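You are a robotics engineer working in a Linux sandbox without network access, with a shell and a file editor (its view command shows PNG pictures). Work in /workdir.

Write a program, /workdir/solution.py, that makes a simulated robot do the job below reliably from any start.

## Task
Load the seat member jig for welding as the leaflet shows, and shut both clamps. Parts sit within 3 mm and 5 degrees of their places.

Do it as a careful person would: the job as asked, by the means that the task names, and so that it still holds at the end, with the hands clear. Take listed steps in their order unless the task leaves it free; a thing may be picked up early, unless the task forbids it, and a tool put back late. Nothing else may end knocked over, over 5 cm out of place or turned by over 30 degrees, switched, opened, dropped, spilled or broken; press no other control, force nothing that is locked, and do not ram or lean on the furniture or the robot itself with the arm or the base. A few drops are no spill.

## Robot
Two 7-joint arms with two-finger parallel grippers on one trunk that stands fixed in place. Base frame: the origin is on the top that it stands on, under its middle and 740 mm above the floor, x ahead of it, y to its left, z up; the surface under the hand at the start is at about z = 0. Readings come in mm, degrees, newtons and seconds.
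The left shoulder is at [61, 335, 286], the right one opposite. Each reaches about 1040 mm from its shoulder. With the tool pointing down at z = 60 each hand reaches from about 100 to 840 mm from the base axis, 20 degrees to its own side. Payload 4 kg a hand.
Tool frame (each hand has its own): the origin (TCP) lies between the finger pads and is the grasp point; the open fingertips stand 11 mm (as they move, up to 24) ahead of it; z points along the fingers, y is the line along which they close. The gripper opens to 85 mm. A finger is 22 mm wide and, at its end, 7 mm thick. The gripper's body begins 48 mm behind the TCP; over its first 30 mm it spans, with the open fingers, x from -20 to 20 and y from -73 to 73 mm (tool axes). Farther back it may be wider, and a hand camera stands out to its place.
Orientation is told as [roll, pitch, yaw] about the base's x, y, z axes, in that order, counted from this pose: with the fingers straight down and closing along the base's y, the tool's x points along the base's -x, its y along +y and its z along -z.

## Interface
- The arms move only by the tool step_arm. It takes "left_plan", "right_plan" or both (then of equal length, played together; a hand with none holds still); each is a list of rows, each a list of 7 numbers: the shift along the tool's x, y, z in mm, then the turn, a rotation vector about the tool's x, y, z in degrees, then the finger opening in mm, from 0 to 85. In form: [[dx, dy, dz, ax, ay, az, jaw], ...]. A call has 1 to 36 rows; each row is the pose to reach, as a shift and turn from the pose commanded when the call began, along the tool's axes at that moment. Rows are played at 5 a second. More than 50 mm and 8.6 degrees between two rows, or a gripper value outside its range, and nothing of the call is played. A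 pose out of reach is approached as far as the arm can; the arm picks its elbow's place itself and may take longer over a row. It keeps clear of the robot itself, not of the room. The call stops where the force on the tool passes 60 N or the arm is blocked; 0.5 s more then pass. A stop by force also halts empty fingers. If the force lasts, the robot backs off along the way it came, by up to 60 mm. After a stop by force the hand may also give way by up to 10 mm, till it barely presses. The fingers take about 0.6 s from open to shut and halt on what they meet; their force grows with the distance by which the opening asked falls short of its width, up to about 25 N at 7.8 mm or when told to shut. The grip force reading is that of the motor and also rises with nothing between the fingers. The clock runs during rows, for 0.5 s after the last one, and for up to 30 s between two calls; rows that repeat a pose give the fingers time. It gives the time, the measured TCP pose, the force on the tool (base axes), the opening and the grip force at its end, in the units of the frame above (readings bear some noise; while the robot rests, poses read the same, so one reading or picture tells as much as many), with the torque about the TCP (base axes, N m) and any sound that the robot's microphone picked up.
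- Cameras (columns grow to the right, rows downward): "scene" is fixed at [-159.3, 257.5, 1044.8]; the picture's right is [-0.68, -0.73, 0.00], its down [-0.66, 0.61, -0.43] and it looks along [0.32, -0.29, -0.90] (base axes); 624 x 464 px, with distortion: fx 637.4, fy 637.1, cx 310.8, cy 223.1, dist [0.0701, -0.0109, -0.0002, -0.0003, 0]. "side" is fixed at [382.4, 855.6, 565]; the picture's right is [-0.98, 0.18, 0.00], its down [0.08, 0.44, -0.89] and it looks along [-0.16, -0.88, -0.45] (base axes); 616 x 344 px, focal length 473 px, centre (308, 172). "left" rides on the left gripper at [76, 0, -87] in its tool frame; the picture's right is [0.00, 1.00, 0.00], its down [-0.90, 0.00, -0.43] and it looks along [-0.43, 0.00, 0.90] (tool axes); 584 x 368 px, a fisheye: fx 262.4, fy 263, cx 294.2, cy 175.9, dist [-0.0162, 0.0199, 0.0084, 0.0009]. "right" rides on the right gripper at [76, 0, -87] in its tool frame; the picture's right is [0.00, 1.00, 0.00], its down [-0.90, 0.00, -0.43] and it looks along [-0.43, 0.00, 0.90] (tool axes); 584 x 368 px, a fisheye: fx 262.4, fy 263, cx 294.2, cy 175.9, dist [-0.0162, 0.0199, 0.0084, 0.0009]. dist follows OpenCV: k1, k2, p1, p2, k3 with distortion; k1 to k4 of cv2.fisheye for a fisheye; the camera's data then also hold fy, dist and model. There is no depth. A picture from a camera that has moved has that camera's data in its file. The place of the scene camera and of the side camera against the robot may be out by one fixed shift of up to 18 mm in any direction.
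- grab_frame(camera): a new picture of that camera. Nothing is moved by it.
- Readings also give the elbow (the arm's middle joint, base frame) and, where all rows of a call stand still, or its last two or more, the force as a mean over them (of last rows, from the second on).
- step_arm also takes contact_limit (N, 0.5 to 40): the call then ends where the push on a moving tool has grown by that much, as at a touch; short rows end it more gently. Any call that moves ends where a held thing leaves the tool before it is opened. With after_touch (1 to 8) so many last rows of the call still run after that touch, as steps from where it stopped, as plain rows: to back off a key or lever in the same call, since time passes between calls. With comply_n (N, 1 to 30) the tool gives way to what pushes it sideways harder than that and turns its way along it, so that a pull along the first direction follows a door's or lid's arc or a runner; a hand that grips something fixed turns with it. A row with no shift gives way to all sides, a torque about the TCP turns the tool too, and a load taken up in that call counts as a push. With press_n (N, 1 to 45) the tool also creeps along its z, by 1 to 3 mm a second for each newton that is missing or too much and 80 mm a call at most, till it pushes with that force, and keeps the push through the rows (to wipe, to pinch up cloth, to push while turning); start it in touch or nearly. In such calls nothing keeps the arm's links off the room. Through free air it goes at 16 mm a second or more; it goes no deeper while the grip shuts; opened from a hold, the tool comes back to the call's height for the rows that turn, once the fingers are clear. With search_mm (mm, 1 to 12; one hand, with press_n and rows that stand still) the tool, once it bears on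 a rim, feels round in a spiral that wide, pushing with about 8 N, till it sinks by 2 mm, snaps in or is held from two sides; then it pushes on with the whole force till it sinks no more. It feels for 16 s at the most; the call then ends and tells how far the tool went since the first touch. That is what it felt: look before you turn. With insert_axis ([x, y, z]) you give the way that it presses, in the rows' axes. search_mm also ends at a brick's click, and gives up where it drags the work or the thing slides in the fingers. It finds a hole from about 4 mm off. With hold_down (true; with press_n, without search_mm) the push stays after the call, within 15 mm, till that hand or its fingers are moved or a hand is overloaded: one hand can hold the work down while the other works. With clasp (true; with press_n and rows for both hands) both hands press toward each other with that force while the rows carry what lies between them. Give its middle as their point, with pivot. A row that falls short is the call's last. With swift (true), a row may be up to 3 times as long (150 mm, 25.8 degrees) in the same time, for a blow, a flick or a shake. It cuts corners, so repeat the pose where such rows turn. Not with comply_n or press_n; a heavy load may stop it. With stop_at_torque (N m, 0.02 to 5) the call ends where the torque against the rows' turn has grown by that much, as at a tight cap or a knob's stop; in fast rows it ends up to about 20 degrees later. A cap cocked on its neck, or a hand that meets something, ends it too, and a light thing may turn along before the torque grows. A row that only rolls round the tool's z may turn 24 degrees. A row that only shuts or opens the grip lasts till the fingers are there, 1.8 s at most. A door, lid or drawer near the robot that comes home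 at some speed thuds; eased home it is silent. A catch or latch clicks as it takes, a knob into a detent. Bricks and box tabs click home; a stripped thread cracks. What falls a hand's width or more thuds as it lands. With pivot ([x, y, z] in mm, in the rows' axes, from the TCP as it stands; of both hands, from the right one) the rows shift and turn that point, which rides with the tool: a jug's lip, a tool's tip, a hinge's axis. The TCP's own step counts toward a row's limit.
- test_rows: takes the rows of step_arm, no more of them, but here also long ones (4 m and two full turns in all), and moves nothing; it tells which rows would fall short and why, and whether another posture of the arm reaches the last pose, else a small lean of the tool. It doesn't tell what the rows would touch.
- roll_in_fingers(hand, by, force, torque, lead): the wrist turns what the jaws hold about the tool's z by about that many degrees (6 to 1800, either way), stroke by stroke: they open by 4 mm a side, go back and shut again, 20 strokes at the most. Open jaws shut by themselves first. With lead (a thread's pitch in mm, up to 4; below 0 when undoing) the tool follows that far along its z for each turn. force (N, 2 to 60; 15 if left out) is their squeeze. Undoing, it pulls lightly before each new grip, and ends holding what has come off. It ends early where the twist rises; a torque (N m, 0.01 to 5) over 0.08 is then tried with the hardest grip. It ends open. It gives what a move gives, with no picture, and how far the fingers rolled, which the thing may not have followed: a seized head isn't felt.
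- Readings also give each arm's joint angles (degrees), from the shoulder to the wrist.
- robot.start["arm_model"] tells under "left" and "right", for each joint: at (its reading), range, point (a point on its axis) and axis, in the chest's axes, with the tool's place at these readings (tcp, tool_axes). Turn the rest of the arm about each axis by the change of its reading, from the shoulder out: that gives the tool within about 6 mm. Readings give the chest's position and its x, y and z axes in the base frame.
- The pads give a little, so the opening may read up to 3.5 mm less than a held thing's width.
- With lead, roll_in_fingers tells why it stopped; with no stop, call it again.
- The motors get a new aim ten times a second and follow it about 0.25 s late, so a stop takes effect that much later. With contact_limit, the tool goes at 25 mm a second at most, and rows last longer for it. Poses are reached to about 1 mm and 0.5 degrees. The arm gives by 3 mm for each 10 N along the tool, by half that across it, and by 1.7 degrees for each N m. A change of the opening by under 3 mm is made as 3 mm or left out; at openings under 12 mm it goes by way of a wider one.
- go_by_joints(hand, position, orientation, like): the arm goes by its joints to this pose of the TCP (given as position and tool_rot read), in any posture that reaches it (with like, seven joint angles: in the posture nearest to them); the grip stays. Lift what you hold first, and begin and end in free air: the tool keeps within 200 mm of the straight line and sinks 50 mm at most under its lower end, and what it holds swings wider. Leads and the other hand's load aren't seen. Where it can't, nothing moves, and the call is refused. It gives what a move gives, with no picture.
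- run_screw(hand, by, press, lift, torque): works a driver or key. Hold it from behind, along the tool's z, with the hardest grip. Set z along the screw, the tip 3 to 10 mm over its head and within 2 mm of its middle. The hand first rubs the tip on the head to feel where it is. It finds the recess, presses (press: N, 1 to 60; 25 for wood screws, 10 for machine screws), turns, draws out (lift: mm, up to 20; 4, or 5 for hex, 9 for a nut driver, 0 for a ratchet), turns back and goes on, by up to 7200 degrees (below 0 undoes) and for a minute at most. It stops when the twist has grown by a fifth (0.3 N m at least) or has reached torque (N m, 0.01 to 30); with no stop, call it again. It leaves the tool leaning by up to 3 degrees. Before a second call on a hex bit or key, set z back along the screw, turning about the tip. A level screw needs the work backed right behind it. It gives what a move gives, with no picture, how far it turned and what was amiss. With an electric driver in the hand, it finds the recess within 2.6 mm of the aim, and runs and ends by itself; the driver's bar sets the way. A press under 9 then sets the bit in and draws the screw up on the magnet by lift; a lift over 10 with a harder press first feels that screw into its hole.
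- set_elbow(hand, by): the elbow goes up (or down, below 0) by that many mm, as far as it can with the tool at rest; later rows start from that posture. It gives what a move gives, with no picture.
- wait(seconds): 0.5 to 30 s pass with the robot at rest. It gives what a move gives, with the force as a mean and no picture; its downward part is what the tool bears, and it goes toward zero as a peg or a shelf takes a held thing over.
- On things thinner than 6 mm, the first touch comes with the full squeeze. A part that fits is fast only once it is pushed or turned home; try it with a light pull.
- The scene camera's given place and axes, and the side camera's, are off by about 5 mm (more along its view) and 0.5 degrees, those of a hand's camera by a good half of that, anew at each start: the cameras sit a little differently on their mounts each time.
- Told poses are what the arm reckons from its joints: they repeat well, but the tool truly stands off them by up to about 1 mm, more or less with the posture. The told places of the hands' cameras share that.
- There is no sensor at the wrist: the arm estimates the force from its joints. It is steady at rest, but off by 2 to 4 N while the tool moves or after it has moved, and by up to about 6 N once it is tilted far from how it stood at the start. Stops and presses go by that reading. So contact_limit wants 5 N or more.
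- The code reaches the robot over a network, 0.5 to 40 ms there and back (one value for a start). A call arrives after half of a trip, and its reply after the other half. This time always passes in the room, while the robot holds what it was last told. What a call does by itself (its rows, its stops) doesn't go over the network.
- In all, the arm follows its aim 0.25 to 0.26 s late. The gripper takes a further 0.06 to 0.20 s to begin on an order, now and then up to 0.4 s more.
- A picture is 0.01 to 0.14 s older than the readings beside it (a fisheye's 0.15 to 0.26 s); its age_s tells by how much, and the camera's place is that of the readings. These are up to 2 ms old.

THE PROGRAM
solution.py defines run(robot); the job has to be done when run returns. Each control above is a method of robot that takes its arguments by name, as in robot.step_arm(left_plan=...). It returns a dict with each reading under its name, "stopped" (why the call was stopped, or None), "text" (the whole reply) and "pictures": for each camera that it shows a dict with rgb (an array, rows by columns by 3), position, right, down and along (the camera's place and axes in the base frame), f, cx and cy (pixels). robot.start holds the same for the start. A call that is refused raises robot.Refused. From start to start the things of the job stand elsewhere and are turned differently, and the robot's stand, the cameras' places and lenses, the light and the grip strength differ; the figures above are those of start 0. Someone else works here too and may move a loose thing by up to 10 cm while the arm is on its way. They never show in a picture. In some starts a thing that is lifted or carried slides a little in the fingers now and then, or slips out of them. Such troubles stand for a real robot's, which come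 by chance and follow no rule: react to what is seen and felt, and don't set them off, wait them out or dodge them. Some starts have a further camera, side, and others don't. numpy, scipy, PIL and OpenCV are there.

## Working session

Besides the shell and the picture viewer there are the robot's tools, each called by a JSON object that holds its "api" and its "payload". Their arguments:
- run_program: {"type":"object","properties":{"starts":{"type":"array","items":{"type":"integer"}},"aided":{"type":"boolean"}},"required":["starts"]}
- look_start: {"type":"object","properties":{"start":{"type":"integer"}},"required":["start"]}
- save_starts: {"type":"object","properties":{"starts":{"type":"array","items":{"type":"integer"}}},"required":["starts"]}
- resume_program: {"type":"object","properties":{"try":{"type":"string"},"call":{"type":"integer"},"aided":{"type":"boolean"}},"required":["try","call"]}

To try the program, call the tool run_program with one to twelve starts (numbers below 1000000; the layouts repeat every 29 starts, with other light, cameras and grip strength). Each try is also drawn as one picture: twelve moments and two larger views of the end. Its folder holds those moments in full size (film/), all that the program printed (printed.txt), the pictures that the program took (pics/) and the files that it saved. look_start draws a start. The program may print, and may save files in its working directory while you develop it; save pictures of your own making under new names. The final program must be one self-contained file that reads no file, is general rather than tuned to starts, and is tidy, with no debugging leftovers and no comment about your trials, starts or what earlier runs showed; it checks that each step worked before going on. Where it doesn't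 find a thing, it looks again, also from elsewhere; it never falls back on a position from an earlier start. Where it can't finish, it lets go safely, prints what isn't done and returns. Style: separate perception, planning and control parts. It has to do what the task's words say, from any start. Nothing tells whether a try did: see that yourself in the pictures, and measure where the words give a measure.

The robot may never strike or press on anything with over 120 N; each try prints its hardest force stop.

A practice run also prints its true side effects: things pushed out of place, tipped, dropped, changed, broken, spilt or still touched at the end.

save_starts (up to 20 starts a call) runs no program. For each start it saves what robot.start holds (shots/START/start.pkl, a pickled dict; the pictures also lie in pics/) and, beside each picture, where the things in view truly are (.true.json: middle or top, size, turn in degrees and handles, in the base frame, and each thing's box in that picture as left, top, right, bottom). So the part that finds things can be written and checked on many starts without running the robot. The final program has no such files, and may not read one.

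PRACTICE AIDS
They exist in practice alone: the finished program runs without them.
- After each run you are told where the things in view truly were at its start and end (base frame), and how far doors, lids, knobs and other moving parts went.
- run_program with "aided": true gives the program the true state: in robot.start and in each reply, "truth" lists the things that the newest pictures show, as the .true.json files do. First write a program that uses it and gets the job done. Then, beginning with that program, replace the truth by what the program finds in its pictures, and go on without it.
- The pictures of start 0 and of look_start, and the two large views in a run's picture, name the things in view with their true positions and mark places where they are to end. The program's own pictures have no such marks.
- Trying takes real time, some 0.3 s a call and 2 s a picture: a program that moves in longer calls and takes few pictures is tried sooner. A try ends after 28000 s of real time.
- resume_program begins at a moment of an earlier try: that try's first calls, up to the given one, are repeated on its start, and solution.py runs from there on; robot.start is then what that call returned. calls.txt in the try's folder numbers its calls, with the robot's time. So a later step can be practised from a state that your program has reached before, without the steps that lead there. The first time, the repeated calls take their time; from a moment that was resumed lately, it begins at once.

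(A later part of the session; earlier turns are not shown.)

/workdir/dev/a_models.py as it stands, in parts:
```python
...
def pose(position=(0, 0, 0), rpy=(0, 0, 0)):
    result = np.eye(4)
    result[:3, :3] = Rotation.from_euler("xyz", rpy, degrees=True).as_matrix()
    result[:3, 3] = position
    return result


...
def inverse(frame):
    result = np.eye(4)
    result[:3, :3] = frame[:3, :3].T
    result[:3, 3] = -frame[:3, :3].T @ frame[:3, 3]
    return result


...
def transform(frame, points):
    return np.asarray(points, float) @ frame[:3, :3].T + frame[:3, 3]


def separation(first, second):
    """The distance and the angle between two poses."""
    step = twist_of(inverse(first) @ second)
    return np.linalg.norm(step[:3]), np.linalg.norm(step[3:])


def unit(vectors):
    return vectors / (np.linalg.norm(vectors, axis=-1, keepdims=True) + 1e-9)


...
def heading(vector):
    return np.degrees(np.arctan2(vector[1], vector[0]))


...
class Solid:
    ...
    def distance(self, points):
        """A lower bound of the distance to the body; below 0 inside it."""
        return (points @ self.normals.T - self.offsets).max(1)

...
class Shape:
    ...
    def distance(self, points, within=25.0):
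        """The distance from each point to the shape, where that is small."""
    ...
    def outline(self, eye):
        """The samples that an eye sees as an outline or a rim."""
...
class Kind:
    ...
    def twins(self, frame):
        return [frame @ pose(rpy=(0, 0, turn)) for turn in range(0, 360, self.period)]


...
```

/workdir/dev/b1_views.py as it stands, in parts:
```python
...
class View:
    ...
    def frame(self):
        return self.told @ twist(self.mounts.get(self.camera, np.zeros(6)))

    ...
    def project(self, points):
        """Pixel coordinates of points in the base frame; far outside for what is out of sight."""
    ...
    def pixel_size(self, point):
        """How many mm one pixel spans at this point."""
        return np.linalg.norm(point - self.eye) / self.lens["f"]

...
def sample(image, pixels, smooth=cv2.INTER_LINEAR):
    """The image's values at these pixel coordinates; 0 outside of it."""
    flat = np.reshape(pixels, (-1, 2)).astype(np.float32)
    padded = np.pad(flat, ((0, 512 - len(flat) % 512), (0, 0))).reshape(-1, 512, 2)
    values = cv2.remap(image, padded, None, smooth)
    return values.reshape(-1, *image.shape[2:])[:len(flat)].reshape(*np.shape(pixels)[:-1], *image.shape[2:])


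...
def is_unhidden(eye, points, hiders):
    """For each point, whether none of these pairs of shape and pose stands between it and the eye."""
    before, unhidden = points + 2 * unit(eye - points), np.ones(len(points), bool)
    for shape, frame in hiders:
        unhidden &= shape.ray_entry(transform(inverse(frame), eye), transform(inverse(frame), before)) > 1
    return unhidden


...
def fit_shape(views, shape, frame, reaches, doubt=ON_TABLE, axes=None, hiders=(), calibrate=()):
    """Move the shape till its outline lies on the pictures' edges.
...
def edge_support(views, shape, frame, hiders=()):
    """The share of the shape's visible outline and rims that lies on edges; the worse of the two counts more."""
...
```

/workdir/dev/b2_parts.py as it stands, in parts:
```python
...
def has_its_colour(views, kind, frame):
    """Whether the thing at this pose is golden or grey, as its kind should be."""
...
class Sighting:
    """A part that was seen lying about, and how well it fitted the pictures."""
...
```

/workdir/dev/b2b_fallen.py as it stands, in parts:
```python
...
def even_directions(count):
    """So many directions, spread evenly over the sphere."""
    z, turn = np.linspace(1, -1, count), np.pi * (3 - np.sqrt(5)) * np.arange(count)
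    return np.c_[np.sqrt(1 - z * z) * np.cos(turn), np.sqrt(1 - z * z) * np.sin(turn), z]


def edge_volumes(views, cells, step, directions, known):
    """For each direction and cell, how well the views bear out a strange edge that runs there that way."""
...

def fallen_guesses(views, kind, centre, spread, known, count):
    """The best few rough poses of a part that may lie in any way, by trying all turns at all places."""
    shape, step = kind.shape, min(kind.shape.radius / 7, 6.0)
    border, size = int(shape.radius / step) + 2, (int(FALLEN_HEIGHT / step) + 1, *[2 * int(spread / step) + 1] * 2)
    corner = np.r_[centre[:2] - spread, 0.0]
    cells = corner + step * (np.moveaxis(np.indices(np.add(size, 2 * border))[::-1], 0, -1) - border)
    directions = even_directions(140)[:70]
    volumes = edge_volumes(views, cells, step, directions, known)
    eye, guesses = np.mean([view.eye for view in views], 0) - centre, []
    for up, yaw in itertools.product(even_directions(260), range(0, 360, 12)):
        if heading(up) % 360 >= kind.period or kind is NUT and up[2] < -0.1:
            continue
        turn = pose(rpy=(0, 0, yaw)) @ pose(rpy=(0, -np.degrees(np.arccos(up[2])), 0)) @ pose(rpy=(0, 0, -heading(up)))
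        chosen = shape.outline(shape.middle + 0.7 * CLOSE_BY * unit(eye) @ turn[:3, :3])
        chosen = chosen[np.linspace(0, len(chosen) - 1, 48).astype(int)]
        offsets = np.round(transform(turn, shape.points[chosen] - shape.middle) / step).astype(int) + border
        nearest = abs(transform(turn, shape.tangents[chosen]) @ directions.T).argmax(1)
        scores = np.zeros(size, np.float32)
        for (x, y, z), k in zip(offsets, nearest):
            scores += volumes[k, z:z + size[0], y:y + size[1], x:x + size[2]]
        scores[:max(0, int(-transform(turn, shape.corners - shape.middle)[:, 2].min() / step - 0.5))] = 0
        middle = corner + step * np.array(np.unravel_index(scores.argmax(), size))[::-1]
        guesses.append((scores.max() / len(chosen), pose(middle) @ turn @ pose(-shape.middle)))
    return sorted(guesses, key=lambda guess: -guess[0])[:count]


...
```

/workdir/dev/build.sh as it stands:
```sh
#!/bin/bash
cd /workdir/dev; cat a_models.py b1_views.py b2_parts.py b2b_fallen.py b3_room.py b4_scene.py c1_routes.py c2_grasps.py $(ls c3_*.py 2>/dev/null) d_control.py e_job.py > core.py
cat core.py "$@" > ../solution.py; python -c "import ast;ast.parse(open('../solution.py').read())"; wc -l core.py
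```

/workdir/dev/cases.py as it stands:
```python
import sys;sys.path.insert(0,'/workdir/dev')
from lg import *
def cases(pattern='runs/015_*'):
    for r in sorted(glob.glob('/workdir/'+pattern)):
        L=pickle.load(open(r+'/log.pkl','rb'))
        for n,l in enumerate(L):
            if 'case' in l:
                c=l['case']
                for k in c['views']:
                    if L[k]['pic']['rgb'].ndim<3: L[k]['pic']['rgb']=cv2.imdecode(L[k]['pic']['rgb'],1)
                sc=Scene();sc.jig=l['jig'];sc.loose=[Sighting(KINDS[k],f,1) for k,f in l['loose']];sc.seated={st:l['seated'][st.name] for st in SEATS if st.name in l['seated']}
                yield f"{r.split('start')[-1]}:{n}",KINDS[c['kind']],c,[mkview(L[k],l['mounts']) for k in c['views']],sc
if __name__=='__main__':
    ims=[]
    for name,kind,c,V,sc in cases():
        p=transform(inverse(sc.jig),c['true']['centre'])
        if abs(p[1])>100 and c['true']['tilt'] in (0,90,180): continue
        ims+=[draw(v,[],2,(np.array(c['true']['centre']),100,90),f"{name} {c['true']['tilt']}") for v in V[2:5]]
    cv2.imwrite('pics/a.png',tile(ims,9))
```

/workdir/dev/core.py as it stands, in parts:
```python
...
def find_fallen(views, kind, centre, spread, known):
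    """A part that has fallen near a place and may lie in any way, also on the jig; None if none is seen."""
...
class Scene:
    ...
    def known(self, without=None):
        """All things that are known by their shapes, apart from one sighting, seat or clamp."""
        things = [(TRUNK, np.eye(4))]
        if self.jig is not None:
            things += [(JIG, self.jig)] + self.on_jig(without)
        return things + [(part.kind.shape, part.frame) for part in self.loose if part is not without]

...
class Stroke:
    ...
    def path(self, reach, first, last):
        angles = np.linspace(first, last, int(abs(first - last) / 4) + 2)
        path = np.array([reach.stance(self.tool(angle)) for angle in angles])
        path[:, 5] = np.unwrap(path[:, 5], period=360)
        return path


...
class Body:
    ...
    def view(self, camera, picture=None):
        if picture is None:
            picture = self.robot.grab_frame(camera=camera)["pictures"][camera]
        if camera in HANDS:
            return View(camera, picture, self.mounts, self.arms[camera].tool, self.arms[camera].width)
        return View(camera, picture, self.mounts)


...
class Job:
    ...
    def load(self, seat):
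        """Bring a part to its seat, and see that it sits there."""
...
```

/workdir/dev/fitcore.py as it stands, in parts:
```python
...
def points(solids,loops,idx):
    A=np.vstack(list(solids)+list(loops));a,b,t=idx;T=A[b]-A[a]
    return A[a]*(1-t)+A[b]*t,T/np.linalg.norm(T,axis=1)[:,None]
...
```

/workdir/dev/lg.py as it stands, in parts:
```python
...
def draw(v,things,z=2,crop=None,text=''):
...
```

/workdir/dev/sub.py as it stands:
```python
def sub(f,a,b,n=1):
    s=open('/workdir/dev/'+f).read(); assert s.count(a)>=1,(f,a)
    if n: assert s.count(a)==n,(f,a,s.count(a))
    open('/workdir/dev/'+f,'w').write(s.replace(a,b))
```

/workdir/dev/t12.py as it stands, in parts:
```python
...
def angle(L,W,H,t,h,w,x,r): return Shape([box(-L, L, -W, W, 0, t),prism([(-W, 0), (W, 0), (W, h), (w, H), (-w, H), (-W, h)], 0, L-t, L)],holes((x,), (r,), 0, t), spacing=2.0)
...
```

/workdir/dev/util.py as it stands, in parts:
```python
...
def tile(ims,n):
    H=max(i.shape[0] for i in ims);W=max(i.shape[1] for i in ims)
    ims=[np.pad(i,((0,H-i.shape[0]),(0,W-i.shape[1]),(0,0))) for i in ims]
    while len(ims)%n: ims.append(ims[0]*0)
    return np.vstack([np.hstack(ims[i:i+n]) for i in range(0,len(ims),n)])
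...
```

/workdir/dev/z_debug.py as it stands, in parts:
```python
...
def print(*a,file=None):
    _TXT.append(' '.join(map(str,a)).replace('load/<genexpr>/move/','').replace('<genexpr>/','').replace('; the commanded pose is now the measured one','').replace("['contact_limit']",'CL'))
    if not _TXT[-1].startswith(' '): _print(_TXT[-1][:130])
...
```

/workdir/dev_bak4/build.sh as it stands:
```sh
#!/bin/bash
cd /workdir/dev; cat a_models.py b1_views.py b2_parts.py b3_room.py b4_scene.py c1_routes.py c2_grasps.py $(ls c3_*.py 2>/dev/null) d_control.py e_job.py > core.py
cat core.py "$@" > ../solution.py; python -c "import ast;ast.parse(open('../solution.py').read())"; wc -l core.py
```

```bash
cd /workdir; cat dev/lg.py; cat dev/t29.py; cat dev/z_dropdata.py
```

```text
import sys,time;sys.path.insert(0,'/workdir/dev')
from util import *
import subprocess
subprocess.run('cd /workdir/dev; cat a_models.py b1_views.py b2_parts.py b2b_fallen.py b3_room.py b4_scene.py c1_routes.py c2_grasps.py $(ls c3_*.py 2>/dev/null) d_control.py e_job.py > core.py',shell=True)
exec(open('/workdir/dev/core.py').read())
np.set_printoptions(precision=2,suppress=True,linewidth=200)
KINDS={k.name:k for k in (CHANNEL,NUT,ANGLE,BRIDGE)}
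def getlog(run):
    L=pickle.load(open(run if run.endswith('.pkl') else f'/workdir/runs/{run}/log.pkl','rb'))
    for l in L: l['pic']['rgb']=cv2.imdecode(l['pic']['rgb'],1)
    return L
def mkview(l,mounts=None): return View(l['cam'],l['pic'],l['mounts'] if mounts is None else mounts,l['tool'],l['width'] or 85)
def draw(v,things,z=2,crop=None,text=''):
    im=cv2.resize(gam(v.rgb.astype(np.uint8)[:,:,::-1],.75),None,fx=z,fy=z,interpolation=cv2.INTER_CUBIC)
    for (shape,f),c in zip(things,[(0,0,255),(255,0,255),(0,255,255),(255,255,0)]*3):
        P=transform(f,shape.points[shape.outline(transform(inverse(f),v.eye))])
        for p in v.project(P): cv2.circle(im,tuple(((p+.5)*z*8-4).astype(int)),7,c,-1,cv2.LINE_AA,3)
    if crop is not None:
        c,hw,hh=crop;u=((v.project(c)+.5)*z).astype(int);pad=2000
        im=np.pad(im,((hh,hh),(hw,hw),(0,0)))[np.clip(u[1],0,im.shape[0]):,np.clip(u[0],0,im.shape[1]):][:2*hh,:2*hw].copy()
    cv2.putText(im,text,(5,15),0,.5,(0,255,255));return im
def things_of(l):
    T=l['truth'] or [];return T['things'] if isinstance(T,dict) else T
if __name__=='__main__':
    L=getlog(sys.argv[1]);ims=[];z=float(sys.argv[2])
    for n in map(int,sys.argv[3:]):
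        l=L[n];v=mkview(l);th=[]
        if 'seen' in l: th.append((KINDS[l['kind']].shape,l['seen']))
        if 'held1' in l: th.append((KINDS[l['kind']].shape,l['tool']@l['held1']))
        ims.append(draw(v,th,z,text=f"#{n} {l['tag']}"))
    cv2.imwrite('/workdir/pics/a.png',tile(ims,max(1,int(1800/584/z))))
def rebuild(L,n,s):
    l=L[n];sc=Scene();sc.jig=l['jig'];sc.clamps=l['clamps']
    rooms=[x['room'] for x in L[:n+1] if x.get('room') is not None]
    if rooms: sc.room.heights=rooms[-1].astype(float)
    else:
        for x in L[:n]:
            if 'survey' in x['tag'] or 'find_jig' in x['tag']: sc.room.carve(mkview(x,l['mounts']))
        for shape, frame in [(JIG, sc.jig), (Shape(TRUNK_FOOT), np.eye(4))] + sc.on_jig(): sc.room.hand_over(shape, frame, 15)
        for x in L[:n+1]:
            for k,f in x['loose'] or []: sc.room.hand_over(KINDS[k].shape,f,15)
    sc.loose=[Sighting(KINDS[k],f,1) for k,f in l['loose']];sc.seated={st:l['seated'][st.name] for st in SEATS if st.name in l['seated']}
    st=start(s%29);return sc,{h:Reach(st,h) for h in HANDS}
import sys;sys.path.insert(0,'dev')
from cases import *
ims=[]
for name,kind,c,V,sc in cases():
    if name not in sys.argv[1:]: continue
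    for v in V[2:5]:
        e=strange_edges(v,sc.known());u=v.project(c['true']['centre']).astype(int)
        im=cv2.cvtColor(np.uint8(np.dstack([np.angle(e)%(2*np.pi)*90/np.pi,np.full(e.shape,160),abs(e)*255])),cv2.COLOR_HSV2BGR)
        for x in (np.uint8(v.rgb[:,:,::-1]),im): ims.append(cv2.resize(np.pad(x,((100,100),(100,100),(0,0)))[u[1]+20:u[1]+180,u[0]:u[0]+200],None,fx=1.5,fy=1.5))
cv2.imwrite('pics/a.png',tile(ims,6))


# ---- data gathering: open the fingers near the jig, then photograph the fallen part
def _do(self):
    self.survey(self.find_jig());sc=self.scene
    rng=np.random.default_rng(int(abs(self.body.robot.start['left_position'][0]*1000+self.body.robot.start['right_position'][1]*77)))
    def drop(seat,u):
        parts=[p for p in sc.loose if p.kind is seat.kind]
        for part in parts:
            tr=self.approach(part,seat.kind.twins(sc.jig@seat.place),seat.entry,SQUARE)
            if tr is None: continue
            self.take(part,tr);arm=self.arm
            r=rng.random();w=min(seat.kind.shape.radius*.5,25)
            v=-65+rng.uniform(-w,w) if r<.45 else rng.uniform(-50,-25) if r<.7 else rng.uniform(-20,20)
            for k in range(4):
                g=sc.jig@pose((u,v,0))@pose(rpy=(0,0,rng.uniform(-50,50)*(.4 if seat.kind is CHANNEL else 1)))@inverse(sc.jig@pose((seat.place[0,3],0,0)))@tr.goal
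                if self.go(shifted(g,(seat.entry+arm.load.margin+6+10*k)*UP)@inverse(arm.load.held)): break
            arm.set_jaws(arm.load.width+25);spot=transform(arm.tool@arm.load.held,seat.kind.shape.middle)*(1,1,0);arm.load=None
            arm.line_to(shifted(arm.aim,60*UP));return spot
    first=rng.random()<.2
    if not first: self.load(SEATS[0])
    us=[(SEATS[0],rng.uniform(-30,30))] if first else [(SEATS[1],-36+rng.uniform(-10,10)),(SEATS[2],10+rng.uniform(-10,10)),(SEATS[3],-105+rng.uniform(-15,15)),(SEATS[4],90+rng.uniform(-15,15))]
    for seat,u in us:
        try: spot=drop(seat,u)
        except Setback as e:
            print(e)
            if self.arm.is_holding: self.recover();continue
            spot=None if self.arm.load is None else transform(self.arm.tool@self.arm.load.held,seat.kind.shape.middle)*(1,1,0);self.arm.load=None
        if spot is None: continue
        views=self.look_round(spot,300,2)
        T=[t for v in views for t in _LOG[v.n]['truth'] or [] if seat.kind.name in t['name'] and all(np.linalg.norm(p.middle-t['centre'])>8 for p in sc.loose)]
        if not T: print('unseen',seat.name);continue
        t=min(T,key=lambda t:np.linalg.norm(t['centre']-spot))
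        views+=self.look_round(np.array(t['centre'])+rng.normal(0,4,3),200 if seat.kind is not CHANNEL else 260,3)
        _LOG[views[-1].n]['case']=dict(kind=seat.kind.name,spot=spot,views=[v.n for v in views],true=t)
        print('case',seat.kind.name,transform(inverse(sc.jig),t['centre']).round(),t['tilt'])
Job.do=_do
Job.undone=lambda self:[]
```

```bash
cd /workdir; cat > dev/t30.py <<'EOF'
from cases import *
for name,kind,c,V,sc in cases():
    t=c['true'];p=transform(inverse(sc.jig),t['centre'])
    print(name,kind.name,'true',p.round(),'tilt',t.get('tilt'),'spot off',np.round(np.linalg.norm((np.array(t['centre'])-c['spot'])[:2])),'eyes',[int(np.linalg.norm(v.eye-t['centre'])) for v in V],list(sc.seated) and len(sc.seated))
print(t)
EOF
cd dev; ./build.sh z_debug.py; cd ..; python dev/t30.py
```

```text
2090 core.py
30:23 weld nut true [-48.  11.  48.] tilt 90 spot off 7.0 eyes [261, 261, 203, 203, 206] 1
30:30 weld nut true [14. -9. 43.] tilt 0 spot off 8.0 eyes [265, 267, 209, 208, 210] 1
34:23 weld nut true [ -32. -127.    5.] tilt 0 spot off 71.0 eyes [315, 306, 213, 214, 209] 1
34:30 weld nut true [20. 10. 43.] tilt 180 spot off 14.0 eyes [270, 268, 206, 206, 212] 1
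34:37 angle bracket true [-106.  -61.   37.] tilt 0 spot off 1.0 eyes [276, 275, 209, 214, 208] 1
34:44 bridge bracket true [ 106. -120.   26.] tilt 90 spot off 53.0 eyes [278, 304, 213, 218, 216] 1
38:23 weld nut true [-371. -162.   10.] tilt 90 spot off 10.0 eyes [301, 298, 209, 212, 210] 1
38:30 weld nut true [ 14. -41.  21.] tilt 0 spot off 3.0 eyes [288, 287, 206, 207, 206] 1
38:37 angle bracket true [ -37. -134.    2.] tilt 145 spot off 87.0 eyes [306, 321, 212, 215, 214] 1
38:44 bridge bracket true [ 134. -169.   13.] tilt 180 spot off 134.0 eyes [326, 315, 209, 210, 206] 1
39:27 weld nut true [-279.  -74.    5.] tilt 0 spot off 28.0 eyes [299, 305, 209, 207, 204] 1
39:34 weld nut true [  29. -163.   10.] tilt 90 spot off 98.0 eyes [291, 336, 204, 200, 251] 1
39:41 angle bracket true [-102. -112.   21.] tilt 0 spot off 94.0 eyes [312, 272, 205, 206, 206] 1
39:48 bridge bracket true [ 45. -32.  44.] tilt 20 spot off 38.0 eyes [274, 255, 205, 205, 204] 1
41:27 weld nut true [-29. -46.  21.] tilt 0 spot off 1.0 eyes [289, 290, 209, 211, 203] 1
41:34 weld nut true [-29. -46.  21.] tilt 0 spot off 39.0 eyes [300, 282, 213, 209, 213] 1
41:41 angle bracket true [-254.  -95.   21.] tilt 0 spot off 15.0 eyes [288, 290, 205, 207, 208] 1
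41:48 bridge bracket true [ 87. -93.  20.] tilt 161 spot off 14.0 eyes [288, 286, 206, 204, 325] 1
44:23 weld nut true [-43. -59.  21.] tilt 0 spot off 1.0 eyes [287, 287, 216, 214, 213] 1
44:30 weld nut true [-201. -172.    5.] tilt 0 spot off 5.0 eyes [301, 304, 209, 205, 209] 1
44:37 angle bracket true [-124. -194.   29.] tilt 90 spot off 108.0 eyes [272, 326, 202, 207, 201] 1
44:44 bridge bracket true [  95. -156.   13.] tilt 180 spot off 122.0 eyes [291, 343, 210, 213, 208] 1
47:18 channel true [ -8. -41.  45.] tilt 32 spot off 34.0 eyes [268, 253, 276, 276, 273] []
48:26 weld nut true [-8. 16. 49.] tilt 57 spot off 19.0 eyes [259, 261, 199, 202, 321] 1
48:33 weld nut true [-9. 16. 49.] tilt 55 spot off 13.0 eyes [260, 255, 205, 202, 324] 1
48:40 angle bracket true [-129.    1.   70.] tilt 35 spot off 16.0 eyes [316, 239, 204, 209, 208] 1
52:23 weld nut true [-45.  11.  48.] tilt 90 spot off 18.0 eyes [260, 340, 202, 208, 210] 1
52:32 angle bracket true [ -96. -103.   21.] tilt 0 spot off 75.0 eyes [278, 314, 211, 208, 214] 1
52:39 bridge bracket true [ 101. -143.   13.] tilt 180 spot off 100.0 eyes [289, 327, 200, 200, 202] 1
{'name': 'gold bridge bracket', 'centre': [606.0, 384.0, 13.0], 'size': [96.0, 51.0, 25.0], 'yaw': 54.0, 'tilt': 180, 'foot_top_z': [0.0, 25.0]}
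```

```bash
cd /workdir; cat > dev/t31.py <<'EOF'
from cases import *
HARD='30:23 30:30 34:30 34:37 38:30 39:48 41:27 41:48 44:23 47:18 48:26 48:40 52:23'.split()
names=sys.argv[1:] or HARD
ims=[]
for name,kind,c,V,sc in cases():
    if name not in names: continue
    t=c['true'];T=np.array(t['centre']);t0=time.process_time()
    centre=T*(1,1,0)+(12,-9,0)
    S=find_fallen(V[2:5],kind,centre,45,sc.known())
    print(name,kind.name,'tilt',t['tilt'],f'{time.process_time()-t0:.1f}s')
    shown=[]
    for s in S:
        if any(np.linalg.norm(s.middle-o.middle)<3 and abs(s.frame[2,2]-o.frame[2,2])<.1 for o in shown): continue
        shown.append(s)
        print('   ',round(s.score,2),'err',(s.middle-T).round(),'tilt',round(np.degrees(np.arccos(s.frame[2,2]))),s.info)
        if len(shown)==3: break
    ims+=[draw(v,[(kind.shape,S[0].frame)],2,(T,100,90),name) for v in V[2:5]]
cv2.imwrite('pics/a.png',tile(ims,9))
EOF
python dev/t31.py
```

```text
30:23 weld nut tilt 90 6.0s
    0.75 err [1. 0. 0.] tilt 91 (0.32, np.float64(-0.5), np.True_, 24)
    0.54 err [-0.  0. -0.] tilt 84 (0.32, np.float64(-1.3), np.True_, 29)
    0.53 err [ 2. -1. 14.] tilt 42 (0.32, np.float64(3.2), np.True_, 37)
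30:30 weld nut tilt 0 6.1s
    0.7 err [ 43. -16. -35.] tilt 88 (0.48, np.float64(-7.9), np.False_, 1)
    0.64 err [1. 0. 1.] tilt 3 (0.37, np.float64(-0.2), np.True_, 26)
    0.56 err [ 11. -43. -34.] tilt 77 (0.38, np.float64(-8.0), np.False_, 23)
34:30 weld nut tilt 180 6.8s
    0.63 err [1. 0. 1.] tilt 1 (0.4, np.float64(0.4), np.True_, 29)
    0.57 err [11. 18.  5.] tilt 58 (0.38, np.float64(-1.3), np.True_, 51)
    0.52 err [ -7. -16.  24.] tilt 58 (0.38, np.float64(1.7), np.True_, 44)
34:37 angle bracket tilt 0 9.3s
    0.78 err [-0.  1.  0.] tilt 1 (0.5, np.float64(0.3), np.True_, 10)
    0.73 err [  0.   1. -38.] tilt 179 (0.47, np.float64(-21.5), np.True_, 32)
    0.65 err [-3.  3. -3.] tilt 8 (0.47, np.float64(-5.9), np.True_, 28)
38:30 weld nut tilt 0 6.8s
    0.74 err [ 1. -0. -1.] tilt 2 (0.43, np.float64(-1.1), np.True_, 21)
    0.69 err [ -7.   9. -15.] tilt 76 (0.42, np.float64(-7.9), np.True_, 26)
    0.6 err [ 1. -1.  0.] tilt 45 (0.39, np.float64(-5.9), np.True_, 56)
39:48 bridge bracket tilt 20 10.4s
    0.74 err [ 1. -0. -0.] tilt 20 (0.59, np.float64(-0.1), np.True_, 3)
    0.52 err [ 2. -1.  0.] tilt 161 (0.49, np.float64(-1.3), np.True_, 24)
    0.51 err [37. 11.  2.] tilt 105 (0.55, np.float64(-7.9), np.True_, 6)
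41:27 weld nut tilt 0 6.8s
    0.72 err [ 0. -0.  0.] tilt 3 (0.43, np.float64(0.1), np.True_, 22)
    0.63 err [-10.  -3. -12.] tilt 65 (0.4, np.float64(-7.9), np.False_, 52)
    0.54 err [ 2. -1. -2.] tilt 29 (0.42, np.float64(-6.6), np.True_, 25)
41:48 bridge bracket tilt 161 10.5s
    0.84 err [-0. -0. -0.] tilt 162 (0.46, np.float64(-0.1), np.True_, 32)
    0.42 err [39. 30. 36.] tilt 111 (0.44, np.float64(-6.0), np.True_, 51)
    0.41 err [ 1. -3. -5.] tilt 159 (0.5, np.float64(-8.9), np.True_, 13)
44:23 weld nut tilt 0 7.1s
    0.8 err [ 24.  34. -14.] tilt 83 (0.32, np.float64(-7.8), np.False_, 31)
    0.73 err [-1. -0. -0.] tilt 2 (0.32, np.float64(0.2), np.True_, 43)
    0.65 err [19. 31. -9.] tilt 83 (0.34, np.float64(-8.0), np.False_, 20)
47:18 channel tilt 32 15.6s
    0.65 err [-0. -1.  0.] tilt 31 (0.65, np.float64(-0.0), np.True_, 3)
    0.5 err [ -9. -30. -32.] tilt 97 (0.57, np.float64(-25.8), np.True_, 27)
    0.46 err [ -3.   0. -10.] tilt 169 (0.59, np.float64(-6.1), np.True_, 14)
48:26 weld nut tilt 57 6.8s
    0.6 err [ 2. -0.  0.] tilt 74 (0.33, np.float64(-1.0), np.True_, 8)
    0.6 err [ 1. -0.  2.] tilt 60 (0.34, np.float64(1.3), np.True_, 5)
    0.58 err [ 1. -0.  1.] tilt 68 (0.3, np.float64(-0.4), np.True_, 29)
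48:40 angle bracket tilt 35 9.4s
    0.64 err [ 0. -0.  0.] tilt 36 (0.43, np.float64(0.2), np.True_, 40)
    0.43 err [ 50. -37.   2.] tilt 104 (0.46, np.float64(7.8), np.True_, 6)
    0.43 err [ 52. -34. -19.] tilt 104 (0.44, np.float64(11.7), np.True_, 13)
52:23 weld nut tilt 90 7.4s
    0.75 err [-1.  0.  1.] tilt 90 (0.37, np.float64(0.0), np.True_, 9)
    0.57 err [ 38. -46. -21.] tilt 75 (0.34, np.float64(-0.6), np.False_, 22)
    0.57 err [57.  0.  3.] tilt 67 (0.36, np.float64(-1.3), np.True_, 16)
```

```bash
cd /workdir; python - <<'EOF'
import sys;sys.path.insert(0,'dev')
from sub import sub
s=open('dev/b2b_fallen.py').read()
i=s.index('def fallen_guesses')
s=s[:i]+'''def gaps_to(known, points):
    """How far each point is from the table and from the known things; below 0 inside them."""
    return np.min([points[:, 2]] + [shape.distance(transform(inverse(frame), points)) for shape, frame in known], 0)


def all_turns(kind):
    """Turns of a part that cover all the ways in which it can look different, about 12 degrees apart."""
    for up, yaw in itertools.product(even_directions(260), range(0, 360, 12)):
        if heading(up) % 360 < kind.period and (kind is not NUT or up[2] > -0.1):
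            yield pose(rpy=(0, -np.degrees(np.arccos(up[2])), yaw)) @ pose(rpy=(0, 0, -heading(up)))


FALLEN_HEIGHT = 75.0
ANY_WAY = np.full(6, 20.0)


def fallen_guesses(views, kind, centre, spread, known):
    """Rough poses of a part that may lie in any way, the best first, by trying all turns at all places."""
    shape, step = kind.shape, min(kind.shape.radius / 7, 6.0)
    border, size = int(shape.radius / step) + 2, (int(FALLEN_HEIGHT / step) + 1, *[2 * int(spread / step) + 1] * 2)
    corner = np.r_[centre[:2] - spread, 0.0]
    cells = corner + step * (np.moveaxis(np.indices(np.add(size, 2 * border))[::-1], 0, -1) - border)
    directions = even_directions(140)[:70]
    volumes = edge_volumes(views, cells, step, directions, known)
    volumes[:, gaps_to(known, cells.reshape(-1, 3)).reshape(cells.shape[:3]) < -0.8 * step] = -1
    toward_eyes, guesses = unit(np.mean([view.eye for view in views], 0) - centre), []
    for turn in all_turns(kind):
        chosen = shape.outline(shape.middle + 0.7 * CLOSE_BY * toward_eyes @ turn[:3, :3])
        chosen = chosen[np.linspace(0, len(chosen) - 1, 48).astype(int)]
        offsets = np.round(transform(turn, shape.points[chosen] - shape.middle) / step).astype(int) + border
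        scores = np.zeros(size, np.float32)
        for (x, y, z), k in zip(offsets, abs(transform(turn, shape.tangents[chosen]) @ directions.T).argmax(1)):
            scores += volumes[k, z:z + size[0], y:y + size[1], x:x + size[2]]
        scores[:max(0, int(-transform(turn, shape.corners - shape.middle)[:, 2].min() / step - 0.5))] = 0
        for _ in range(2):
            best = np.array(np.unravel_index(scores.argmax(), size))
            guesses.append((scores.max(), pose(corner + step * best[::-1]) @ turn @ pose(-shape.middle)))
            scores[tuple(slice(max(0, k - 4), k + 5) for k in best)] = 0
    return [frame for _, frame in sorted(guesses, key=lambda guess: -guess[0])]


def find_fallen(views, kind, centre, spread, known):
    """A part that has fallen near a place and may lie in any way, also on the jig; None if none is seen."""
    sightings, tried = [], []
    for rough in fallen_guesses(views, kind, centre, spread, known):
        place = transform(rough, kind.shape.middle)
        if sum(np.linalg.norm(place - other) < 0.5 * kind.shape.radius for other in tried) >= 12:
            continue
        tried.append(place)
        frame = fit_shape(views, kind.shape, rough, (6, 4, 3, 2, 2), ANY_WAY, hiders=known)
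        if abs(gaps_to(known, transform(frame, kind.shape.points)).min()) < 2.5 and has_its_colour(views, kind, frame):
            sightings.append(Sighting(kind, frame, edge_support(views, kind.shape, frame, known)))
            sightings[-1].info = len(tried)
        if len(tried) == 100:
            break
    return sorted(sightings, key=lambda sighting: -sighting.score)
'''
open('dev/b2b_fallen.py','w').write(s)
EOF
sed -i 's/centre=T\*(1,1,0)+(12,-9,0)/centre=T*(1,1,0)+(22,-19,0)/; s/centre,45,/centre,65,/' dev/t31.py; python dev/t31.py
```

```text
30:23 weld nut tilt 90 11.7s
    0.99 err [ -0.   9. -19.] tilt 9 91
    0.86 err [ -4.   5. -21.] tilt 92 71
    0.75 err [1. 0. 0.] tilt 88 8
30:30 weld nut tilt 0 11.4s
    0.64 err [1. 0. 1.] tilt 3 7
    0.62 err [ 1.  4. -9.] tilt 83 17
    0.57 err [ 5.  1. -7.] tilt 18 38
34:30 weld nut tilt 180 12.0s
    0.63 err [1. 0. 1.] tilt 2 4
    0.52 err [ -7. -16.  23.] tilt 58 47
    0.51 err [ 1. -0.  4.] tilt 45 54
34:37 angle bracket tilt 0 12.5s
    0.79 err [-0.  1.  0.] tilt 0 9
    0.57 err [ 2. -2. -1.] tilt 11 8
    0.39 err [ 22.  30. -17.] tilt 149 76
38:30 weld nut tilt 0 11.8s
    0.73 err [ 1. -0. -1.] tilt 3 8
    0.6 err [3. 3. 7.] tilt 81 31
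    0.5 err [ 0. -6. 11.] tilt 73 35
39:48 bridge bracket tilt 20 13.7s
    0.74 err [ 1. -0.  0.] tilt 20 2
    0.41 err [ 41. -17.  17.] tilt 121 63
    0.41 err [25. 11. 27.] tilt 107 61
41:27 weld nut tilt 0 11.9s
    0.72 err [ 0. -0.  0.] tilt 2 10
    0.54 err [74. 44. 39.] tilt 82 51
    0.51 err [ 0. -1.  3.] tilt 34 70
41:48 bridge bracket tilt 161 14.0s
    0.84 err [-0. -0. -0.] tilt 162 12
    0.46 err [ -7. -29.  26.] tilt 114 52
    0.44 err [38. 37. 49.] tilt 112 92
44:23 weld nut tilt 0 11.6s
    0.73 err [-1. -0.  0.] tilt 2 11
    0.42 err [-1. -0.  7.] tilt 49 85
    0.4 err [-7.  2.  7.] tilt 76 97
47:18 channel tilt 32 17.9s
    0.65 err [-0. -1.  0.] tilt 31 2
    0.29 err [-0. -1.  0.] tilt 148 4
    0.19 err [-1. -2. -3.] tilt 30 7
48:26 weld nut tilt 57 11.0s
    0.5 err [ 84.  30. -34.] tilt 79 99
    0.5 err [ 84.  30. -34.] tilt 102 47
    0.44 err [ 76.  32. -35.] tilt 68 20
48:40 angle bracket tilt 35 12.4s
    0.5 err [ 29. -78.   7.] tilt 62 97
    0.47 err [ 30. -72.   4.] tilt 62 100
    0.46 err [ -7. -73. -15.] tilt 118 31
52:23 weld nut tilt 90 13.7s
    0.75 err [-1.  0.  1.] tilt 90 25
    0.58 err [  2.   3. -15.] tilt 91 39
    0.52 err [  2.   2. -15.] tilt 83 12
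```

```bash
cd /workdir; cat > dev/t32.py <<'EOF'
from cases import *
HARD='30:23 30:30 34:30 34:37 38:30 39:48 41:27 41:48 44:23 47:18 48:26 48:40 52:23'.split()
R={}
for name,kind,c,V,sc in cases():
    if name not in HARD: continue
    t=c['true'];T=np.array(t['centre'])
    S=[s for s in find_fallen(V[2:5],kind,T*(1,1,0),8,sc.known()) if np.linalg.norm(s.middle-T)<3.5]
    R[name]=S[0].frame;print(name,S[0].score,S[0].middle-T,np.degrees(np.arccos(S[0].frame[2,2])),t['tilt'])
pickle.dump(R,open('data/fallen_true.pkl','wb'))
EOF
python dev/t32.py; python dev/t29.py 48:26 48:40 52:23 30:30
```

```text
30:23 0.7487582804085005 [1.08 0.37 0.25] 91.43605213516948 90
30:30 0.6433958961407418 [0.77 0.46 0.66] 2.685258191040815 0
34:30 0.6276430101700601 [0.63 0.12 1.02] 1.5079328617342398 180
34:37 0.7818992736788383 [-0.11  0.68  0.31] 0.43407963530789306 0
38:30 0.747776643405438 [ 0.63 -0.36 -1.21] 1.677671121413519 0
39:48 0.7367265829113739 [ 1.16 -0.15  0.11] 19.973492535961434 20
41:27 0.7203446060287484 [ 0.26 -0.26  0.3 ] 2.424059006364168 0
41:48 0.8434613396519677 [-0.06 -0.47 -0.34] 161.8975680059313 161
44:23 0.7292818482496473 [-0.87 -0.24  0.06] 2.422397131040389 0
47:18 0.6503793098233139 [-0.28 -0.79  0.17] 31.076426149115875 32
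48:26 0.5927512344984953 [ 0.79 -0.16  1.87] 60.030773212573784 57
48:40 0.6453700789819432 [ 0.24 -0.04  0.3 ] 35.948516473132514 35
52:23 0.7543391252664113 [-1.28  0.39  0.59] 90.32657673775658 90
```

View /workdir/pics/a.png

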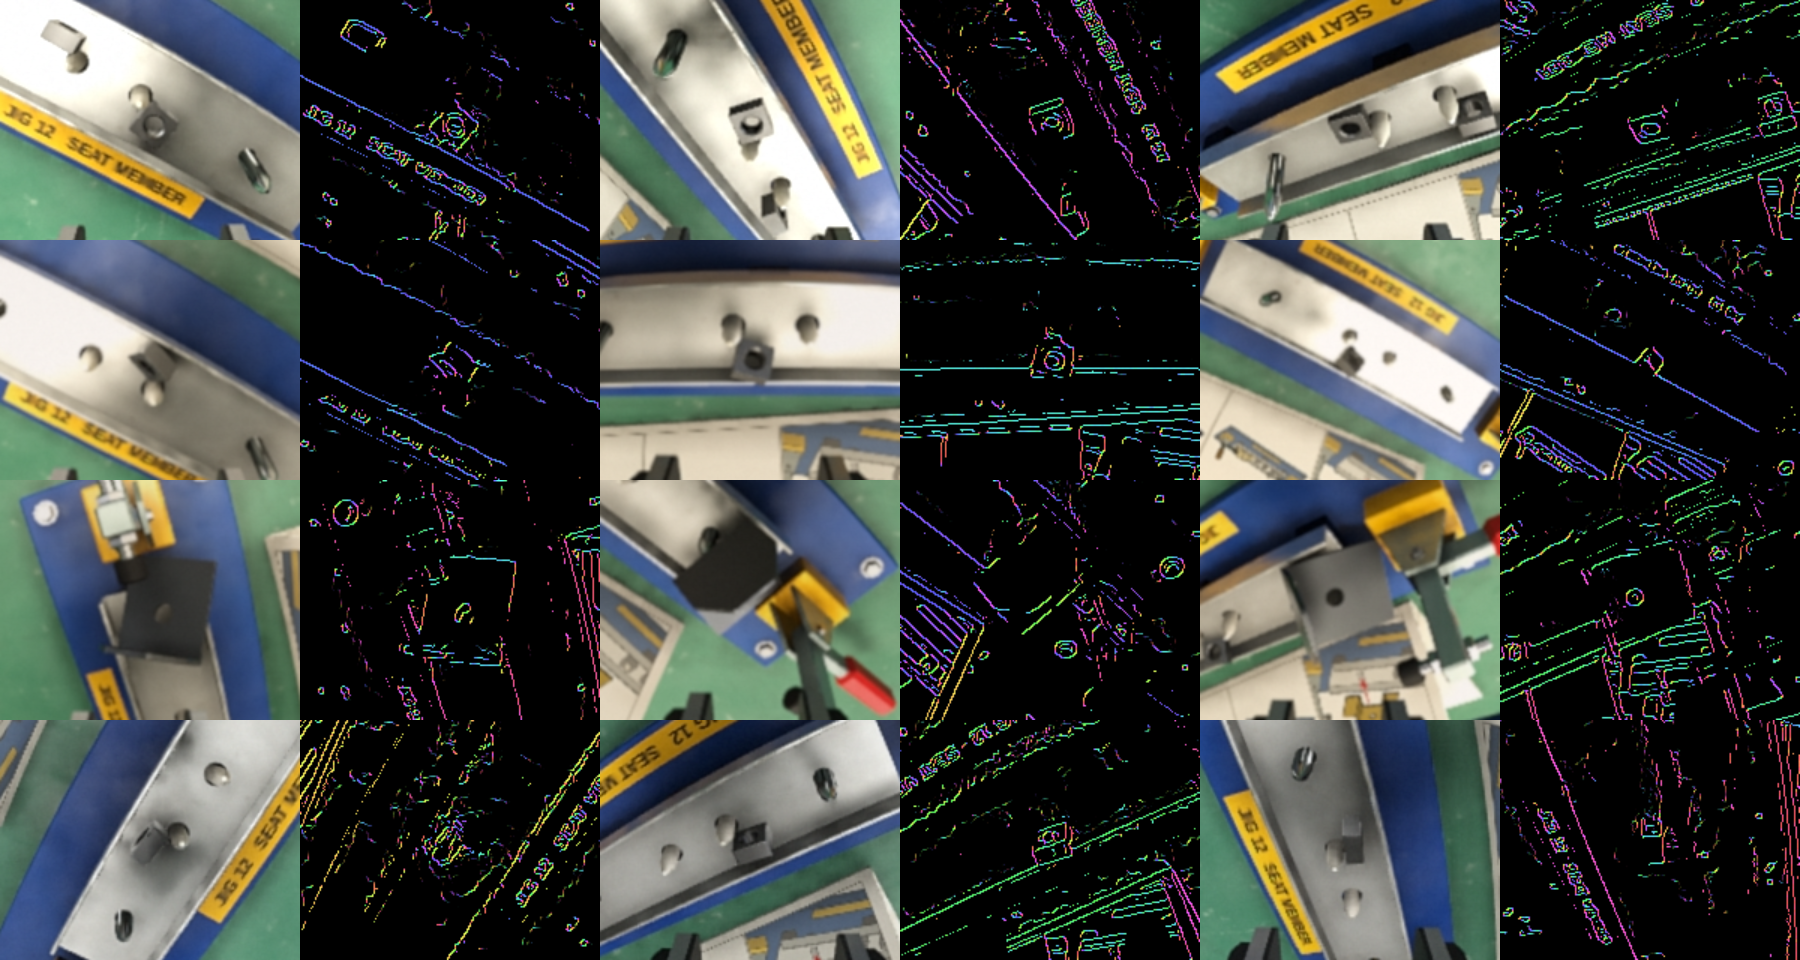

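```bash
cd /workdir; cat > dev/t33.py <<'EOF'
from cases import *
R=pickle.load(open('data/fallen_true.pkl','rb'))
OPT=dict(local=0,blank=2,power=1,real=0,lo=6,hi=12,blur=.75)
def strange_edges(view, known):
    smooth=cv2.GaussianBlur(view.tones, (0, 0), 0.7)
    sharp = smooth - (0 if OPT['real'] else cv2.GaussianBlur(view.tones, (0, 0), 2.5))
    across, down = (cv2.Sobel(sharp, cv2.CV_32F, *order) for order in ((1, 0), (0, 1)))
    slopes = np.sum((across + 1j * down) ** 2, 2)
    chosen = (cv2.Canny(np.uint8(np.clip(smooth,0,255)), 12, 20, L2gradient=True) * cv2.erode(view.usable, np.ones((5, 5))) > 0).astype(np.uint8)
    for shape, frame in known if OPT['blank'] else []:
        points = transform(frame, shape.points)
        visible = is_unhidden(view.eye, points, known)
        ends = points[visible, None] + [[-2.0], [2.0]] * (shape.tangents[visible] @ frame[:3, :3].T)[:, None]
        cv2.polylines(chosen, list(np.int32(np.round(view.project(ends)))), False, 0, OPT['blank'])
    return chosen * np.clip((np.sqrt(abs(slopes)) - OPT['lo']) / OPT['hi'], 0, 1) * slopes / (abs(slopes) + 1e-9)
def edge_volumes(views, cells, step, directions, known):
    total, count = np.zeros((len(directions), *cells.shape[:3]), np.float32), np.zeros(cells.shape[:3], np.float32)
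    for view in views:
        blur = OPT['blur'] * step / view.pixel_size(cells.mean((0, 1, 2)))
        edges = strange_edges(view, known)
        pixels = view.project(cells)
        real, imaginary = (cv2.GaussianBlur(np.float32(part), (0, 0), blur) * 2.5 * blur for part in (edges.real, edges.imag))
        n=np.maximum(np.hypot(real, imaginary), 1);real/=n;imaginary/=n
        # per orientation maps
        K=16;ang=np.exp(2j*np.pi*np.arange(K)/K)
        M=np.stack([np.maximum(-((real-1j*imaginary)*a).real,0) for a in ang],-1).astype(np.float32)
        if OPT['local']: M-=cv2.GaussianBlur(M,(0,0),OPT['local']*blur)
        S=np.stack([sample(np.ascontiguousarray(M[...,k]),pixels) for k in range(K)],-1)
        rates = np.complex64([(view.project(cells + axis) - pixels) @ (1, 1j) for axis in np.eye(3)])
        for volume, along in zip(total, np.float32(directions)):
            seen = np.tensordot(along, rates, 1)
            k=np.round(np.angle(seen)*K/np.pi).astype(int)%K
            volume += np.take_along_axis(S,k[...,None],-1)[...,0]
        count += sample(view.usable, pixels)
    total/=np.maximum(count, len(views) / 2)
    if OPT['power']!=1: total=np.maximum(total,0)**OPT['power']
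    return total
C=[x for x in cases() if x[0] in R and x[0]!='47:18']
def near(kind,f,g):
    if np.linalg.norm(transform(f,kind.shape.middle)-transform(g,kind.shape.middle))>.25*kind.shape.radius: return False
    tw=kind.twins(g)+([t@pose(rpy=(180,0,0)) for t in kind.twins(g)] if kind is NUT else [])
    return min(separation(f,t)[1] for t in tw)<20
base=dict(OPT)
for o in eval(sys.argv[1]):
    OPT.clear();OPT.update(base);OPT.update(o);out=[];t0=time.process_time()
    for name,kind,c,V,sc in C:
        G=fallen_guesses(V[2:5],kind,np.array(c['true']['centre'])*(1,1,0)+(22,-19,0),50,sc.known())
        out.append(next((k for k,f in enumerate(G[:1000]) if near(kind,f,R[name])),999))
    print(o,out,round(time.process_time()-t0),flush=True)
EOF
(python dev/t33.py "[{},dict(local=4),dict(local=4,power=2),dict(local=4,real=1,lo=12,hi=25)]" & python dev/t33.py "[dict(local=4,blank=0),dict(local=4,lo=10,hi=20),dict(local=4,blank=1),dict(local=8)]"; wait)
```

```text
{} [0, 3, 0, 0, 0, 0, 0, 0, 0, 2, 575, 0] 51
{'local': 4, 'blank': 0} [0, 3, 0, 0, 0, 0, 0, 0, 0, 2, 575, 0] 51
{'local': 4, 'lo': 10, 'hi': 20} [0, 3, 0, 0, 0, 0, 0, 0, 0, 2, 575, 0] 44
{'local': 4} [0, 3, 0, 0, 0, 0, 0, 0, 0, 2, 575, 0] 48
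{'local': 4, 'blank': 1} [0, 3, 0, 0, 0, 0, 0, 0, 0, 2, 575, 0] 57
{'local': 4, 'power': 2} [0, 3, 0, 0, 0, 0, 0, 0, 0, 2, 575, 0] 55
{'local': 8} [0, 3, 0, 0, 0, 0, 0, 0, 0, 2, 575, 0] 55
{'local': 4, 'real': 1, 'lo': 12, 'hi': 25} [0, 3, 0, 0, 0, 0, 0, 0, 0, 2, 575, 0] 56
```

```bash
cd /workdir; sed -i 's/^base=dict(OPT)/base=dict(OPT);import lg;lg.edge_volumes=edge_volumes/' dev/t33.py; grep -n "lg.edge" dev/t33.py
(python dev/t33.py "[{},dict(local=4),dict(local=4,power=2),dict(local=4,real=1,lo=12,hi=25)]" & python dev/t33.py "[dict(local=4,blank=0),dict(local=4,lo=10,hi=20),dict(local=4,blank=1),dict(local=8)]"; wait)
```

```text
43:base=dict(OPT);import lg;lg.edge_volumes=edge_volumes
{} [0, 4, 0, 0, 0, 0, 0, 0, 0, 10, 862, 0] 58
{'local': 4, 'blank': 0} [0, 0, 0, 0, 0, 0, 7, 0, 6, 0, 29, 9] 62
{'local': 4} [0, 0, 0, 0, 0, 0, 0, 0, 0, 0, 20, 0] 61
{'local': 4, 'lo': 10, 'hi': 20} [0, 0, 0, 0, 0, 0, 0, 0, 0, 0, 27, 0] 59
{'local': 4, 'blank': 1} [0, 0, 0, 0, 0, 0, 0, 0, 0, 0, 23, 0] 61
{'local': 4, 'power': 2} [0, 2, 0, 0, 0, 0, 0, 0, 1, 0, 28, 1] 63
{'local': 4, 'real': 1, 'lo': 12, 'hi': 25} [0, 3, 0, 0, 0, 0, 0, 1, 0, 0, 13, 21] 61
{'local': 8} [0, 1, 0, 0, 0, 0, 0, 0, 0, 0, 65, 0] 64
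```

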